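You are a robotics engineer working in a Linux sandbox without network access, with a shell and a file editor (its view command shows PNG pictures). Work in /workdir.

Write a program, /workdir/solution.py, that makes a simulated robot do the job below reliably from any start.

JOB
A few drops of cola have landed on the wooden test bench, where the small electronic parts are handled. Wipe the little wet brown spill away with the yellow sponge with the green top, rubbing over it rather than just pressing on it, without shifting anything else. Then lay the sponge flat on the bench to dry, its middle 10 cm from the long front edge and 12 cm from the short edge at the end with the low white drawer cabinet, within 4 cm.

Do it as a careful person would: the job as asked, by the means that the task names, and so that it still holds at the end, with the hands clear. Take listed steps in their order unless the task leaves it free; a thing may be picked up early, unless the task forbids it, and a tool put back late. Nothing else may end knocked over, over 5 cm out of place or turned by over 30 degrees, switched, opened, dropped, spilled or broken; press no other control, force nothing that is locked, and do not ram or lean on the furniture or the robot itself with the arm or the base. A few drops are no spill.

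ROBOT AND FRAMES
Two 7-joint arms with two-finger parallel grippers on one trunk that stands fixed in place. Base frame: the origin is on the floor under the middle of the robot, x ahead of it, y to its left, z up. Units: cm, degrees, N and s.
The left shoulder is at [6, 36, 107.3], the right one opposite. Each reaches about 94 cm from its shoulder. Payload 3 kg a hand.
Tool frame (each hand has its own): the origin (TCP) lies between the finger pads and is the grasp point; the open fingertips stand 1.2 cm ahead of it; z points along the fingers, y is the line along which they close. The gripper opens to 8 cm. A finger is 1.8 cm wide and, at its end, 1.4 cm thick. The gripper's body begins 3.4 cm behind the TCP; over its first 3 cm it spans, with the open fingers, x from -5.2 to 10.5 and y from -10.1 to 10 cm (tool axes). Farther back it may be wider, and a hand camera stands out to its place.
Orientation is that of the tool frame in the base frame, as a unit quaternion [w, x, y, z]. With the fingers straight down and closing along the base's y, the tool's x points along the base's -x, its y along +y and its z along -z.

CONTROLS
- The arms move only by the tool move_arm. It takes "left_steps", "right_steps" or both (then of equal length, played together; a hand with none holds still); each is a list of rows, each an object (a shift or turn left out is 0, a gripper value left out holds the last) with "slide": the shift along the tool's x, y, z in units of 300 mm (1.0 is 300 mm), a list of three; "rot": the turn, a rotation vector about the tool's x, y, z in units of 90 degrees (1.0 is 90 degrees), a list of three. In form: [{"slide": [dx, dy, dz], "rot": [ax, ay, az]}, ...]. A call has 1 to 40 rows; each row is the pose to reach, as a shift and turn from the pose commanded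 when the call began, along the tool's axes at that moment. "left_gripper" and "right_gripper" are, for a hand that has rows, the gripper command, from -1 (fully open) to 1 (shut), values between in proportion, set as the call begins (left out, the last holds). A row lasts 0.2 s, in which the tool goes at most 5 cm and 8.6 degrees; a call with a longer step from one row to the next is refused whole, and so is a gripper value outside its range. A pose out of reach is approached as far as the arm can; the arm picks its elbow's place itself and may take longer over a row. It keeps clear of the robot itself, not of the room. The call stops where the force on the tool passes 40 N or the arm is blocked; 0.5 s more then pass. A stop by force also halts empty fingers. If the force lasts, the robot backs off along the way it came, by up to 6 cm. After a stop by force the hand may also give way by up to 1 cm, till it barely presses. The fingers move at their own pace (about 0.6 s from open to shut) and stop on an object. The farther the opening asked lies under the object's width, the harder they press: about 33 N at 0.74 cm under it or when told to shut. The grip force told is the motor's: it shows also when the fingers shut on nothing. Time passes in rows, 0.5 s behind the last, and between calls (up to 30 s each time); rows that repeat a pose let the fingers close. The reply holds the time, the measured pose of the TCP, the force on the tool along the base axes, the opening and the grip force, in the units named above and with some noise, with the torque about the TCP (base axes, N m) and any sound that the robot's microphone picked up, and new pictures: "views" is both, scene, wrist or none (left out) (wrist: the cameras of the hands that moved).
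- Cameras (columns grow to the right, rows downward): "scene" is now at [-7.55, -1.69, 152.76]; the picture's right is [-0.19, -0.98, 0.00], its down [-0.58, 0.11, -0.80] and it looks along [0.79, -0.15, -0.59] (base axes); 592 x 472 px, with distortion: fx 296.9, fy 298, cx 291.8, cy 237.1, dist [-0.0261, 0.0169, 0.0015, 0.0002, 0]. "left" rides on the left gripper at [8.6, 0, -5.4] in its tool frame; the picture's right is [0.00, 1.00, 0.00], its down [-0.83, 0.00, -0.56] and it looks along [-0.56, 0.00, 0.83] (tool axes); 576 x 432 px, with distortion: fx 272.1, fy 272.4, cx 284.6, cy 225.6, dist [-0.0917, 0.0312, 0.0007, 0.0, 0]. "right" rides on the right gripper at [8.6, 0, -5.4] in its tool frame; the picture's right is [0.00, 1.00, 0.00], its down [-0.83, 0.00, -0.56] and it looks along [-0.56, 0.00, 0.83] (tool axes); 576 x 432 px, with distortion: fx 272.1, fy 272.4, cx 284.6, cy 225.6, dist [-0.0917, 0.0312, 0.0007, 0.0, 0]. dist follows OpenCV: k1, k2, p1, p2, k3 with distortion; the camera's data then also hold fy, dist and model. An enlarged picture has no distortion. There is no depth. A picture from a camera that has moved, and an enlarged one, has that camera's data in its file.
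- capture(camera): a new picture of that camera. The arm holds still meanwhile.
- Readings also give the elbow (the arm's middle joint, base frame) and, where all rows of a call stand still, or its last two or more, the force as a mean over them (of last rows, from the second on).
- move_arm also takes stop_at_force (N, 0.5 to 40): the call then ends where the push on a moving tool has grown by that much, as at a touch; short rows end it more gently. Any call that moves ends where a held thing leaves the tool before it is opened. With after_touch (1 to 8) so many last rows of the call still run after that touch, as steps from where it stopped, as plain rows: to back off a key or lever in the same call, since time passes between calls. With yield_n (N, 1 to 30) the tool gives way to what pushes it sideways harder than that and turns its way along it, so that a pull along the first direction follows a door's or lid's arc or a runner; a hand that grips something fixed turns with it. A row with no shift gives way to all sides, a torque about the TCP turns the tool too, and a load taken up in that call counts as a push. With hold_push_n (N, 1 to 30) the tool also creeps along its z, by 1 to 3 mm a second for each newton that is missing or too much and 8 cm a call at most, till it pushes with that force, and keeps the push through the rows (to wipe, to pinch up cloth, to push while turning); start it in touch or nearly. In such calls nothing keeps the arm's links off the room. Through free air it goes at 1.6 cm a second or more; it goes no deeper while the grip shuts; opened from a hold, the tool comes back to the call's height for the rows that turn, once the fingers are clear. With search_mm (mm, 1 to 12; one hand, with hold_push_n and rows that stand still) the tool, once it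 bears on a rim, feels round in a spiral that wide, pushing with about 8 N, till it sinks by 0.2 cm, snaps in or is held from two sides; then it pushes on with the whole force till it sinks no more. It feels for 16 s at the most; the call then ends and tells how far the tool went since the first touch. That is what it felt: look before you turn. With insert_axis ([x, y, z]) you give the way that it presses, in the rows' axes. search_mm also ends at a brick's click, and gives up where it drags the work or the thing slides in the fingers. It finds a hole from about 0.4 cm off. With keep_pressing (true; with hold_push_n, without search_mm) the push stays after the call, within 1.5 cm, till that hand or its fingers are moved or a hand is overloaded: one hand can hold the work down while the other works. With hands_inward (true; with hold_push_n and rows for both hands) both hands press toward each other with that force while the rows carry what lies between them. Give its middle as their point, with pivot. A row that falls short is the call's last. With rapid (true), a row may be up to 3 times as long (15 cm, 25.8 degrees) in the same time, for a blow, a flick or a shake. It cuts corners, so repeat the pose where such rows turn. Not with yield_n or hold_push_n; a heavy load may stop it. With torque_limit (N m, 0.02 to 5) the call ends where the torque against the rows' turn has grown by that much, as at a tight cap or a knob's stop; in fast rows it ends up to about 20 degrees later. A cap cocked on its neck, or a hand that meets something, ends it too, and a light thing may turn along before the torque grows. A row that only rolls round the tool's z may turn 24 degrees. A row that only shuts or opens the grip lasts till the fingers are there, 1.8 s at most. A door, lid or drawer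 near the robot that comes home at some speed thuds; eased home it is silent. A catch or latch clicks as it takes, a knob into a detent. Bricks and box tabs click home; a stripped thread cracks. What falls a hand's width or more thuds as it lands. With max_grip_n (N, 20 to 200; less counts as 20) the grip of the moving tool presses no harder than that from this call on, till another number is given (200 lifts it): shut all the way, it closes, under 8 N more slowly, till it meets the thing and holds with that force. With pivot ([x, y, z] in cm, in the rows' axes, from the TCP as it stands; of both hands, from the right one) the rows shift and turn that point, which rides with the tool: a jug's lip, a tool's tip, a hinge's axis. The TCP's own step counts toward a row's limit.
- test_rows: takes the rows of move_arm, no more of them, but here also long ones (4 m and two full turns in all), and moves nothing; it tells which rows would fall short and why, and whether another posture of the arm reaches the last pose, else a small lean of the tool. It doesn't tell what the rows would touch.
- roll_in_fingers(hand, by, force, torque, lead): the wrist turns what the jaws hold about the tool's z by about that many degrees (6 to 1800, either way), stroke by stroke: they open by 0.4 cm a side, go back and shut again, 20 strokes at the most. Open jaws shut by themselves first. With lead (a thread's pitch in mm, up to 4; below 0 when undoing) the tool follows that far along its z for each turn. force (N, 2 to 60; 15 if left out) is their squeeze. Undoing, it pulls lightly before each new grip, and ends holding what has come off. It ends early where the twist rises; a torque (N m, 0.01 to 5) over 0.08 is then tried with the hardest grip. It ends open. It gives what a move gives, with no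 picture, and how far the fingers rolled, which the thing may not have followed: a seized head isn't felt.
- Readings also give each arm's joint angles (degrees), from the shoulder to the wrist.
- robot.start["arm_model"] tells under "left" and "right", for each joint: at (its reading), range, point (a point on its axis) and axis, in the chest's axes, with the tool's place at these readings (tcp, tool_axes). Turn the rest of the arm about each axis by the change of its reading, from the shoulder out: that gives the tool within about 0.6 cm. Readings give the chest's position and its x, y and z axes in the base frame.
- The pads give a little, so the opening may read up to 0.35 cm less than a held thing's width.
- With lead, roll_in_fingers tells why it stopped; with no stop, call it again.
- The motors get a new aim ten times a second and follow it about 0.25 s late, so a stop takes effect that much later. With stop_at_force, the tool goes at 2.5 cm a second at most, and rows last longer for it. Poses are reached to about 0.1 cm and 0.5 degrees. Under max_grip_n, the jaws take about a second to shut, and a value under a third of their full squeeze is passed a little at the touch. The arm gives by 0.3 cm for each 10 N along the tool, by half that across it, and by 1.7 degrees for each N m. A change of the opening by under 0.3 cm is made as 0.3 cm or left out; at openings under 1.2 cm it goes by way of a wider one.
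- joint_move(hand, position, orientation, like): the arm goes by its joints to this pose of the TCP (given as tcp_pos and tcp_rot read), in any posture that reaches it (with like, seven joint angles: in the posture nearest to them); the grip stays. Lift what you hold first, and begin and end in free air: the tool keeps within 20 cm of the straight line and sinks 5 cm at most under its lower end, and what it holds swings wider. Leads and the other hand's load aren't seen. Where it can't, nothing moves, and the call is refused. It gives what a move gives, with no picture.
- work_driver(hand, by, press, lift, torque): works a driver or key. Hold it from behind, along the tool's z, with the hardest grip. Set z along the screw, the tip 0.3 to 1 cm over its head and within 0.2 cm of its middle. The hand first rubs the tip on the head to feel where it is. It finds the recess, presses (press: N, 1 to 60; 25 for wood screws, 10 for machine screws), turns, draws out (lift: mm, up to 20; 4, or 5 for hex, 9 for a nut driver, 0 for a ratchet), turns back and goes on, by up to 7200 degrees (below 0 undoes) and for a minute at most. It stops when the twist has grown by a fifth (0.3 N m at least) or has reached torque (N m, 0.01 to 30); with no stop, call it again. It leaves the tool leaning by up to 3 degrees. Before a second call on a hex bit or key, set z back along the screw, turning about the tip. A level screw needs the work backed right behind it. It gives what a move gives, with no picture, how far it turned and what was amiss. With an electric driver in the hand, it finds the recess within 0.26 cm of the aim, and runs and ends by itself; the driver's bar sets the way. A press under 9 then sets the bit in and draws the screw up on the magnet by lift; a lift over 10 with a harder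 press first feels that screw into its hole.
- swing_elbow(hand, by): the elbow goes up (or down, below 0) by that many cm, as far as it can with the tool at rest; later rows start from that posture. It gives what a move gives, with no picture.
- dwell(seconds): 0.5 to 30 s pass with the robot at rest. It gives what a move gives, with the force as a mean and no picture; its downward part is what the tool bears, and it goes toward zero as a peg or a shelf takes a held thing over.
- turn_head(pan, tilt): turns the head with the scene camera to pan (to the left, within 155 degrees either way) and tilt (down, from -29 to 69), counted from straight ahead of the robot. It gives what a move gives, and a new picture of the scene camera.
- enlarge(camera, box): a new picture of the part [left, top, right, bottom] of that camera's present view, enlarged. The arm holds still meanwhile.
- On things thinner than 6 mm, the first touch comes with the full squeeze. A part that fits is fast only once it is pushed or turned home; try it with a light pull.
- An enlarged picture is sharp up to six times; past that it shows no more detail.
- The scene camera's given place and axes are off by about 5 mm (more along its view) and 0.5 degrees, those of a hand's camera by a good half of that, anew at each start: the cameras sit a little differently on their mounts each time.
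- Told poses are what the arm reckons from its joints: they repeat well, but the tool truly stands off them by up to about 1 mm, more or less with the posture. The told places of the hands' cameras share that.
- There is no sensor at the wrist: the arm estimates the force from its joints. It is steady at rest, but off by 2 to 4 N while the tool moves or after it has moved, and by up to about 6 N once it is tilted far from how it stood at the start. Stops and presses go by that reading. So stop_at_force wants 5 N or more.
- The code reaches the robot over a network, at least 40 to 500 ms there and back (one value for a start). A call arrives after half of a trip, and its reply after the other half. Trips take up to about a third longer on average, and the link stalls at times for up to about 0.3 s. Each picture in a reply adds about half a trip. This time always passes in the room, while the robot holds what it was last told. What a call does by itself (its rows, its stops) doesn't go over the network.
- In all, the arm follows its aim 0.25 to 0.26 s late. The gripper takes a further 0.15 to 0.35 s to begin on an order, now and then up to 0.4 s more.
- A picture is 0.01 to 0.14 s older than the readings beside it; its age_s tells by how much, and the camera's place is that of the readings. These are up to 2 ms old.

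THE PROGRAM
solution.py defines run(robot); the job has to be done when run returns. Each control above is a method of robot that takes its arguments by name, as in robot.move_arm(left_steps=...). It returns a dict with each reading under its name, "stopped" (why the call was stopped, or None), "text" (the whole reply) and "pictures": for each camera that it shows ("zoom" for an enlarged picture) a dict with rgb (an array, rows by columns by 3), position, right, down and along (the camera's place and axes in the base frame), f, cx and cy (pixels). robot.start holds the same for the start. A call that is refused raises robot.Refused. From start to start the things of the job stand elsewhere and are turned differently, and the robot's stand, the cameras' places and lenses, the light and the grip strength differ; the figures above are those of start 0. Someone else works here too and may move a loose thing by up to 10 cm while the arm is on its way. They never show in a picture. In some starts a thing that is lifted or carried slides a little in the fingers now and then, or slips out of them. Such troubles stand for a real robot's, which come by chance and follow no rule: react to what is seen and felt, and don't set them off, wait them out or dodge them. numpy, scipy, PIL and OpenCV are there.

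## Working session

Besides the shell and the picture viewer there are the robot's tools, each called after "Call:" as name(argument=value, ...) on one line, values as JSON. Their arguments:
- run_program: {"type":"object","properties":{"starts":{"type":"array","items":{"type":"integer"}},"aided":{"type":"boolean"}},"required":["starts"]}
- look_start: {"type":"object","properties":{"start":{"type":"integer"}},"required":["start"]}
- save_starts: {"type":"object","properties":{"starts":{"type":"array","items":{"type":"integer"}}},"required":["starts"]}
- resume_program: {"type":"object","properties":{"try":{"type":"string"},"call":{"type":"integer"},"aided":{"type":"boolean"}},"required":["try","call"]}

Start 0 reads:
clock: 0.0
left_tcp_pos: [58.34, 26.89, 97.96]
left_tcp_rot: [0.0, 0.0, 1.0, 0.0]
left_wrist_force: [0.0, 0.0, 0.0]
left_torque: [0.0, 0.0, 0.0]
left_finger_gap: 7.99
left_gripper_force: 0.1
left_joint angles: [5.3, 3.7, 4.5, 128.4, -0.4, 47.9, 10.1]
left_elbow: [16.19, 34.4, 138.3]
right_tcp_pos: [60.3, -25.93, 103.57]
right_tcp_rot: [0.0, 0.0, 1.0, 0.0]
right_wrist_force: [0.0, 0.0, 0.0]
right_torque: [0.0, 0.0, 0.0]
right_finger_gap: 7.99
right_gripper_force: 0.1
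right_joint angles: [5.8, 2.8, 4.8, 120.4, -0.3, 56.7, 10.8]
right_elbow: [15.7, -34.28, 138.49]
chest position: [0.01, 0.0, 107.31]
chest axes: [[1.0, -0.0002, 0.0], [0.0002, 1.0, 0.0], [0.0, 0.0, 1.0]]
head pan, tilt: [-10.8, 36.5]
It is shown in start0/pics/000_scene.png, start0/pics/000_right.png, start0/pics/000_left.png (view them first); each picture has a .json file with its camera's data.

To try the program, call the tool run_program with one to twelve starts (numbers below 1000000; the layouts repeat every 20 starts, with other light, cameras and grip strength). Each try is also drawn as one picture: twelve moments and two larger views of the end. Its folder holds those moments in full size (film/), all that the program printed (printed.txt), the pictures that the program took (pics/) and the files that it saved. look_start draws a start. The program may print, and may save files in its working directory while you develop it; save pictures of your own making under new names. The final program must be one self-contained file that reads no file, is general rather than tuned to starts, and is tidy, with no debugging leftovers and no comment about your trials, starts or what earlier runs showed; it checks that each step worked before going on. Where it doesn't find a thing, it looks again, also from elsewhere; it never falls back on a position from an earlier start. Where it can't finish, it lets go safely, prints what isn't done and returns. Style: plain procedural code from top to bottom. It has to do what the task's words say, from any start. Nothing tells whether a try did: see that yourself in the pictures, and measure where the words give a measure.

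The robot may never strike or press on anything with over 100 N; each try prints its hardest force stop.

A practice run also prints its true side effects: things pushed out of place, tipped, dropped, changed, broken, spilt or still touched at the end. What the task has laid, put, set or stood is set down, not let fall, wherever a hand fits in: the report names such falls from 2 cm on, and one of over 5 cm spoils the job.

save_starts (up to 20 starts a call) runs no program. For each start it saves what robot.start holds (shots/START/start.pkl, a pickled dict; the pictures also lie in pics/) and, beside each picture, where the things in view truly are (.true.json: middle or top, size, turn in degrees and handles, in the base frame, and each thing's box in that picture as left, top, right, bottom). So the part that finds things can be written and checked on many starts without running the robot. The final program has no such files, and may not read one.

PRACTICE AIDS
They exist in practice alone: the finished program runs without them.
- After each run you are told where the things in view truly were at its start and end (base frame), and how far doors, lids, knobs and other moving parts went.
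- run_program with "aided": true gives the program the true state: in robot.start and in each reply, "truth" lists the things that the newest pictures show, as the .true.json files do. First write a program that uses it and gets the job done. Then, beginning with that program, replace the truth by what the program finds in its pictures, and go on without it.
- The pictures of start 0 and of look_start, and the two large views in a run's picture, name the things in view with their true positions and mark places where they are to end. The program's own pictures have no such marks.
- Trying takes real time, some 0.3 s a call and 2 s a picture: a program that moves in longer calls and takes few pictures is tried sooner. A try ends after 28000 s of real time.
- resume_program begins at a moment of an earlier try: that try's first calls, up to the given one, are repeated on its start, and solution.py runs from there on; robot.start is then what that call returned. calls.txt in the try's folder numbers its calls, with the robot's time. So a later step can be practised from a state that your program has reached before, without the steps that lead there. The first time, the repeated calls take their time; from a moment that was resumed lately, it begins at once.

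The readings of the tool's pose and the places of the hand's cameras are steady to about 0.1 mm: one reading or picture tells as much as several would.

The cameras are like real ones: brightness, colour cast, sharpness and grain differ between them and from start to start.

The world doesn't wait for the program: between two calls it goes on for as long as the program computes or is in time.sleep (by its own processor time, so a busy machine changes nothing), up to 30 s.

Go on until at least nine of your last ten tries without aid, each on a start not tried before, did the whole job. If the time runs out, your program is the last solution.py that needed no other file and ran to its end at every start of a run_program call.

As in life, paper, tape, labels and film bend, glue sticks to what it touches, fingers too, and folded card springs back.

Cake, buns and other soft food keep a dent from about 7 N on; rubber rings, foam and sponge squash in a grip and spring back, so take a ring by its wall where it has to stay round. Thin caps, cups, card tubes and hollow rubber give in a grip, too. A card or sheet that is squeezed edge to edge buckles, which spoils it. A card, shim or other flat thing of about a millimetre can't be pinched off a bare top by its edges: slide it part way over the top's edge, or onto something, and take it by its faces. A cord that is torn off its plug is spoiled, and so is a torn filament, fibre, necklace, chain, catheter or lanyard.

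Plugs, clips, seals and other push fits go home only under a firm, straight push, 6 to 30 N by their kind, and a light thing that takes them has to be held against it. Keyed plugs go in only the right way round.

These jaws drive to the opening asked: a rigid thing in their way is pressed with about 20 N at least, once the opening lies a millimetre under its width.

```bash
cd /workdir; ls -laR . | head -50; cat start0/pics/*.json
```

```text
.:
total 16
drwxr-xr-x  4 agent agent 4096 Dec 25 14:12 .
drwxr-xr-x 22 root  root  4096 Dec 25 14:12 ..
drwxr-xr-x  2 agent agent 4096 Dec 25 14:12 pics
drwxr-xr-x  3 agent agent 4096 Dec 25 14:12 start0

./pics:
total 8
drwxr-xr-x 2 agent agent 4096 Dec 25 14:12 .
drwxr-xr-x 4 agent agent 4096 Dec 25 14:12 ..

./start0:
total 12
drwxr-xr-x 3 agent agent 4096 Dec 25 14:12 .
drwxr-xr-x 4 agent agent 4096 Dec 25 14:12 ..
drwxr-xr-x 2 agent agent 4096 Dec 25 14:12 pics

./start0/pics:
total 1160
drwxr-xr-x 2 agent agent   4096 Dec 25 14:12 .
drwxr-xr-x 3 agent agent   4096 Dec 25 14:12 ..
-rw-r--r-- 1 agent agent    265 Jan  1  1970 000_left.json
-rw-r--r-- 1 agent agent 362078 Jan  1  1970 000_left.png
-rw-r--r-- 1 agent agent    269 Jan  1  1970 000_right.json
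-rw-r--r-- 1 agent agent 376775 Jan  1  1970 000_right.png
-rw-r--r-- 1 agent agent    274 Jan  1  1970 000_scene.json
-rw-r--r-- 1 agent agent 422189 Jan  1  1970 000_scene.png
{"position": [49.65, 26.92, 103.39], "right": [0.001, 1.0, 0.0009], "down": [0.8271, -0.0013, 0.562], "along": [0.562, 0.0002, -0.8271], "f": 272.1, "cx": 284.6, "cy": 225.6, "fy": 272.4, "dist": [-0.0917, 0.0312, 0.0007, 0.0, 0], "model": "radial", "age_s": 0.025}{"position": [51.61, -25.87, 108.91], "right": [0.0014, 1.0, 0.0009], "down": [0.8275, -0.0016, 0.5615], "along": [0.5615, 0.0001, -0.8275], "f": 272.1, "cx": 284.6, "cy": 225.6, "fy": 272.4, "dist": [-0.0917, 0.0312, 0.0007, 0.0, 0], "model": "radial", "age_s": 0.047}{"position": [-7.55, -1.69, 152.76], "right": [-0.1878, -0.9822, 0.0], "down": [-0.5836, 0.1116, -0.8044], "along": [0.7901, -0.151, -0.5941], "f": 296.9, "cx": 291.8, "cy": 237.1, "fy": 298.0, "dist": [-0.0261, 0.0169, 0.0015, 0.0002, 0], "model": "radial", "age_s": 0.047}
```

View /workdir/start0/pics/000_scene.png

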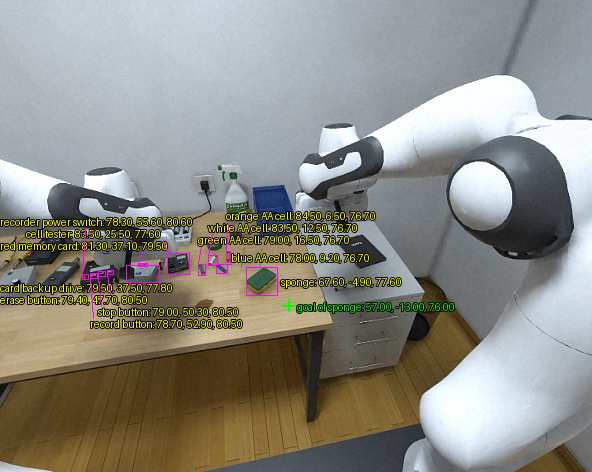

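View /workdir/start0/pics/000_right.png

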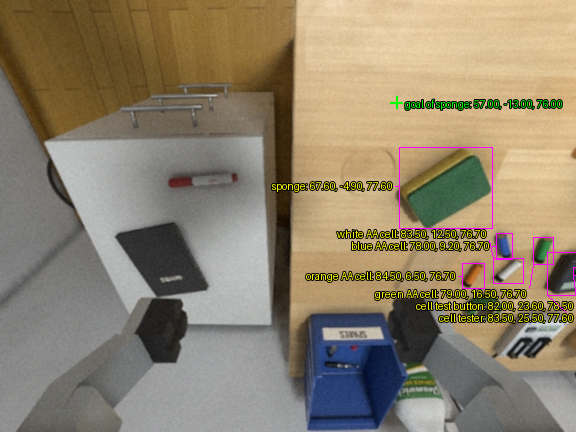

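View /workdir/start0/pics/000_left.png

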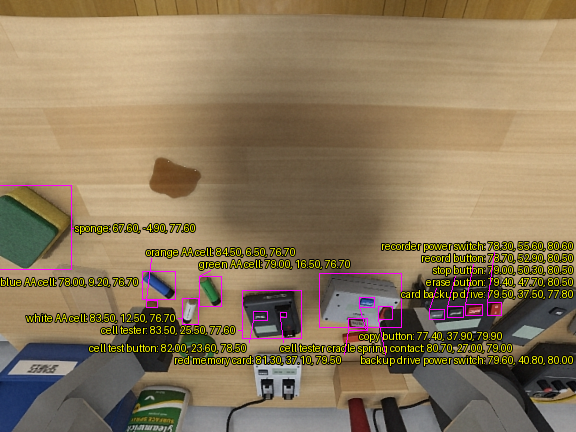

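Call:
save_starts(starts=[0,1,2,3,4,5,6,7,8,9,10,11,12,13,14,15,16,17,18,19])

```text
shots/0: start.pkl, pics/000_scene.true.json, pics/000_right.true.json, pics/000_left.true.json
shots/1: start.pkl, pics/000_scene.true.json, pics/000_right.true.json, pics/000_left.true.json
shots/2: start.pkl, pics/000_scene.true.json, pics/000_right.true.json, pics/000_left.true.json
shots/3: start.pkl, pics/000_scene.true.json, pics/000_right.true.json, pics/000_left.true.json
shots/4: start.pkl, pics/000_scene.true.json, pics/000_right.true.json, pics/000_left.true.json
shots/5: start.pkl, pics/000_scene.true.json, pics/000_right.true.json, pics/000_left.true.json
shots/6: start.pkl, pics/000_scene.true.json, pics/000_right.true.json, pics/000_left.true.json
shots/7: start.pkl, pics/000_scene.true.json, pics/000_right.true.json, pics/000_left.true.json
shots/8: start.pkl, pics/000_scene.true.json, pics/000_right.true.json, pics/000_left.true.json
shots/9: start.pkl, pics/000_scene.true.json, pics/000_right.true.json, pics/000_left.true.json
shots/10: start.pkl, pics/000_scene.true.json, pics/000_right.true.json, pics/000_left.true.json
shots/11: start.pkl, pics/000_scene.true.json, pics/000_right.true.json, pics/000_left.true.json
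shots/12: start.pkl, pics/000_scene.true.json, pics/000_right.true.json, pics/000_left.true.json
shots/13: start.pkl, pics/000_scene.true.json, pics/000_right.true.json, pics/000_left.true.json
shots/14: start.pkl, pics/000_scene.true.json, pics/000_right.true.json, pics/000_left.true.json
shots/15: start.pkl, pics/000_scene.true.json, pics/000_right.true.json, pics/000_left.true.json
shots/16: start.pkl, pics/000_scene.true.json, pics/000_right.true.json, pics/000_left.true.json
shots/17: start.pkl, pics/000_scene.true.json, pics/000_right.true.json, pics/000_left.true.json
shots/18: start.pkl, pics/000_scene.true.json, pics/000_right.true.json, pics/000_left.true.json
shots/19: start.pkl, pics/000_scene.true.json, pics/000_right.true.json, pics/000_left.true.json
```

```bash
cd /workdir; ls -R shots/0; cat shots/0/pics/000_scene.true.json; echo; python3 -c "
import pickle
d=pickle.load(open('shots/0/start.pkl','rb'))
for k,v in d.items():
    if k=='pictures':
        for c,p in v.items(): print(c,{a:(b if a!='rgb' else b.shape) for a,b in p.items()})
    else: print(k,':',v)
"; nproc; python3 -c "import cv2,scipy,numpy;print(cv2.__version__,scipy.__version__,numpy.__version__)"
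```

```text
shots/0:
pics
start.pkl

shots/0/pics:
000_left.json
000_left.png
000_left.true.json
000_right.json
000_right.png
000_right.true.json
000_scene.json
000_scene.png
000_scene.true.json
{"time_s": 0.0, "things": [{"name": "sponge", "centre": [67.6, -4.9, 77.6], "corners": [[72.8, -6.5, 76.3], [67.1, 0.4, 77.7], [62.4, -3.4, 76.3], [68.2, -10.3, 76.3]], "top_z": 79.2, "box": [246, 267, 277, 295]}, {"name": "copy button", "centre": [77.4, 37.9, 79.9], "handles": [[77.4, 37.9, 80.0]], "moves": "slides", "axis": [0.0, 0.0, -1.0], "now": -0.0, "shut_open": [0.0, 0.2]}, {"name": "cell tester cradle spring contact", "centre": [80.7, 27.0, 79.0], "moves": "slides", "axis": [-0.98, -0.17, 0.0], "now": -0.0, "shut_open": [0.0, 0.5]}, {"name": "cell test button", "centre": [82.0, 23.6, 78.5], "handles": [[82.0, 23.6, 78.6]], "moves": "slides", "axis": [0.0, 0.0, -1.0], "now": -0.0, "shut_open": [0.0, 0.2]}, {"name": "card backup drive", "centre": [79.5, 37.5, 77.8], "size": [9.4, 6.2, 3.6], "yaw": -101.0, "tilt": 0, "foot_top_z": [76.0, 79.6], "box": [126, 265, 159, 282]}, {"name": "backup drive power switch", "centre": [79.6, 40.8, 80.0], "handles": [[80.1, 40.7, 80.3]], "moves": "turns", "axis": [0.19, 0.98, 0.0], "pivot": [79.6, 40.8, 79.6], "now": -12.0, "shut_open": [-12.0, 12.0]}, {"name": "red memory card", "centre": [81.3, 37.1, 79.5], "size": [2.4, 0.2, 3.2], "yaw": -101.0, "tilt": 0, "foot_top_z": [77.9, 81.1], "box": [138, 263, 147, 266]}, {"name": "green AA cell", "centre": [79.0, 16.5, 76.7], "size": [1.4, 5.0, 1.4], "yaw": -76.0, "tilt": 0, "foot_top_z": [76.0, 77.3], "box": [198, 264, 205, 275]}, {"name": "cell tester", "centre": [83.5, 25.5, 77.6], "size": [7.5, 8.5, 3.3], "yaw": -80.0, "tilt": 0, "foot_top_z": [76.0, 79.3], "box": [167, 253, 189, 274]}, {"name":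 "blue AA cell", "centre": [78.0, 9.2, 76.7], "size": [1.4, 5.0, 1.4], "yaw": -55.0, "tilt": 0, "foot_top_z": [76.0, 77.3], "box": [216, 264, 227, 273]}, {"name": "erase button", "centre": [79.4, 47.7, 80.5], "handles": [[79.4, 47.7, 80.6]], "moves": "slides", "axis": [0.0, 0.0, -1.0], "now": -0.0, "shut_open": [0.0, 0.2], "box": [107, 270, 113, 274]}, {"name": "stop button", "centre": [79.0, 50.3, 80.5], "handles": [[79.0, 50.3, 80.6]], "moves": "slides", "axis": [0.0, 0.0, -1.0], "now": -0.0, "shut_open": [0.0, 0.2], "box": [98, 271, 105, 276]}, {"name": "white AA cell", "centre": [83.5, 12.5, 76.7], "size": [1.4, 5.0, 1.4], "yaw": -112.0, "tilt": 0, "foot_top_z": [76.0, 77.3], "box": [208, 255, 217, 265]}, {"name": "record button", "centre": [78.7, 52.9, 80.5], "handles": [[78.7, 52.9, 80.6]], "moves": "slides", "axis": [0.0, 0.0, -1.0], "now": -0.0, "shut_open": [0.0, 0.2], "box": [90, 273, 97, 278]}, {"name": "recorder power switch", "centre": [78.3, 55.6, 80.6], "handles": [[78.8, 55.7, 80.9]], "moves": "turns", "axis": [-0.14, 0.99, 0.0], "pivot": [78.4, 55.6, 80.2], "now": -12.0, "shut_open": [-12.0, 12.0], "box": [82, 274, 88, 279]}, {"name": "orange AA cell", "centre": [84.5, 6.5, 76.7], "size": [1.4, 5.0, 1.4], "yaw": -95.0, "tilt": 0, "foot_top_z": [76.0, 77.3], "box": [226, 251, 230, 262]}]}
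stopped : None
text : clock: 0.0
left_tcp_pos: [58.34, 26.89, 97.96]
left_tcp_rot: [0.0, 0.0, 1.0, 0.0]
left_wrist_force: [0.0, 0.0, 0.0]
left_torque: [0.0, 0.0, 0.0]
left_finger_gap: 7.99
left_gripper_force: 0.1
left_joint angles: [5.3, 3.7, 4.5, 128.4, -0.4, 47.9, 10.1]
left_elbow: [16.19, 34.4, 138.3]
right_tcp_pos: [60.3, -25.93, 103.57]
right_tcp_rot: [0.0, 0.0, 1.0, 0.0]
right_wrist_force: [0.0, 0.0, 0.0]
right_torque: [0.0, 0.0, 0.0]
right_finger_gap: 7.99
right_gripper_force: 0.1
right_joint angles: [5.8, 2.8, 4.8, 120.4, -0.3, 56.7, 10.8]
right_elbow: [15.7, -34.28, 138.49]
chest position: [0.01, 0.0, 107.31]
chest axes: [[1.0, -0.0002, 0.0], [0.0002, 1.0, 0.0], [0.0, 0.0, 1.0]]
head pan, tilt: [-10.8, 36.5]
clock : 0.0
left_tcp_pos : [58.34, 26.89, 97.96]
left_tcp_rot : [0.0, 0.0, 1.0, 0.0]
left_wrist_force : [0.0, 0.0, 0.0]
left_torque : [0.0, 0.0, 0.0]
left_finger_gap : 7.99
left_gripper_force : 0.1
left_joint angles : [5.3, 3.7, 4.5, 128.4, -0.4, 47.9, 10.1]
left_elbow : [16.19, 34.4, 138.3]
right_tcp_pos : [60.3, -25.93, 103.57]
right_tcp_rot : [0.0, 0.0, 1.0, 0.0]
right_wrist_force : [0.0, 0.0, 0.0]
right_torque : [0.0, 0.0, 0.0]
right_finger_gap : 7.99
right_gripper_force : 0.1
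right_joint angles : [5.8, 2.8, 4.8, 120.4, -0.3, 56.7, 10.8]
right_elbow : [15.7, -34.28, 138.49]
chest position : [0.01, 0.0, 107.31]
chest axes : [[1.0, -0.0002, 0.0], [0.0002, 1.0, 0.0], [0.0, 0.0, 1.0]]
head pan, tilt : [-10.8, 36.5]
scene {'position': array([ -7.55,  -1.69, 152.76]), 'right': array([-0.1878, -0.9822,  0.    ]), 'down': array([-0.5836,  0.1116, -0.8044]), 'along': array([ 0.7901, -0.151 , -0.5941]), 'f': 296.9, 'cx': 291.8, 'cy': 237.1, 'fy': 298.0, 'dist': array([-0.0261,  0.0169,  0.0015,  0.0002,  0.    ]), 'model': 'radial', 'age_s': 0.047, 'rgb': (472, 592, 3)}
right {'position': array([ 51.61, -25.87, 108.91]), 'right': array([1.4e-03, 1.0e+00, 9.0e-04]), 'down': array([ 0.8275, -0.0016,  0.5615]), 'along': array([ 5.615e-01,  1.000e-04, -8.275e-01]), 'f': 272.1, 'cx': 284.6, 'cy': 225.6, 'fy': 272.4, 'dist': array([-0.0917,  0.0312,  0.0007,  0.    ,  0.    ]), 'model': 'radial', 'age_s': 0.047, 'rgb': (432, 576, 3)}
left {'position': array([ 49.65,  26.92, 103.39]), 'right': array([1.e-03, 1.e+00, 9.e-04]), 'down': array([ 0.8271, -0.0013,  0.562 ]), 'along': array([ 5.620e-01,  2.000e-04, -8.271e-01]), 'f': 272.1, 'cx': 284.6, 'cy': 225.6, 'fy': 272.4, 'dist': array([-0.0917,  0.0312,  0.0007,  0.    ,  0.    ]), 'model': 'radial', 'age_s': 0.025, 'rgb': (432, 576, 3)}
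arm_model : {'left': {'at': [5.35, 3.74, 4.54, 128.39, -0.4, 47.88, 10.14], 'range': [[-164.0, 164.0], [-99.0, 99.0], [-164.0, 164.0], [6.0, 174.0], [-164.0, 164.0], [-33.0, 179.0], [-209.0, 119.0]], 'point': [[6.0, 36.0, 0.0], [6.0, 36.0, 0.0], [8.05, 35.81, 31.53], [16.16, 34.39, 31.0], [49.66, 28.46, 11.36], [49.66, 28.46, 11.36], [58.32, 26.91, 0.66]], 'axis': [[0.0, 0.0, -1.0], [0.0932, 0.9957, 0.0], [-0.0649, 0.0061, -0.9979], [0.1715, 0.9852, -0.0052], [-0.7302, 0.1307, 0.6706], [0.1761, 0.9844, 0.0], [0.0, 0.0, 1.0]], 'slides': [False, False, False, False, False, False, False], 'tcp': [58.32, 26.91, -9.34], 'tool_axes': [[-1.0, 0.0, 0.0], [0.0, 1.0, 0.0], [0.0, 0.0, -1.0]]}, 'right': {'at': [5.77, 2.85, 4.82, 120.44, -0.29, 56.75, 10.75], 'range': [[-164.0, 164.0], [-99.0, 99.0], [-164.0, 164.0], [6.0, 174.0], [-164.0, 164.0], [-33.0, 179.0], [-209.0, 119.0]], 'point': [[6.0, -36.0, 0.0], [6.0, -36.0, 0.0], [7.56, -35.84, 31.56], [15.66, -34.33, 31.15], [51.66, -27.54, 16.98], [51.66, -27.54, 16.98], [60.3, -25.91, 6.27]], 'axis': [[0.0, 0.0, 1.0], [-0.1005, 0.9949, 0.0], [0.0494, 0.005, 0.9988], [-0.1836, 0.983, 0.0042], [0.8214, 0.1557, -0.5487], [-0.1863, 0.9825, -0.0001], [-0.0004, -0.0002, -1.0]], 'slides': [False, False, False, False, False, False, False], 'tcp': [60.29, -25.91, -3.73], 'tool_axes': [[-1.0, 0.0003, 0.0004], [0.0003, 1.0, -0.0002], [-0.0004, -0.0002, -1.0]]}}
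2
4.12.0 1.16.1 2.3.5
```

```bash
cd /workdir; mkdir -p dev; cat > dev/sheet.py <<'E'
import pickle,sys,numpy as np,cv2
def load(s): return pickle.load(open(f'/workdir/shots/{s}/start.pkl','rb'))
if __name__=='__main__':
  for g in range(5):
    rows=[]
    for s in range(g*4,g*4+4):
        d=load(s)
        ims=[cv2.resize(d['pictures'][c]['rgb'],(576,432)) for c in ('scene','left','right')]
        r=np.hstack(ims).copy()
        cv2.putText(r,str(s),(10,30),0,1,(255,0,0),2)
        rows.append(r)
    cv2.imwrite(f'/workdir/dev/sheet{g}.png',np.vstack(rows)[...,::-1])
E
python3 dev/sheet.py
```

```text
(no output)
```

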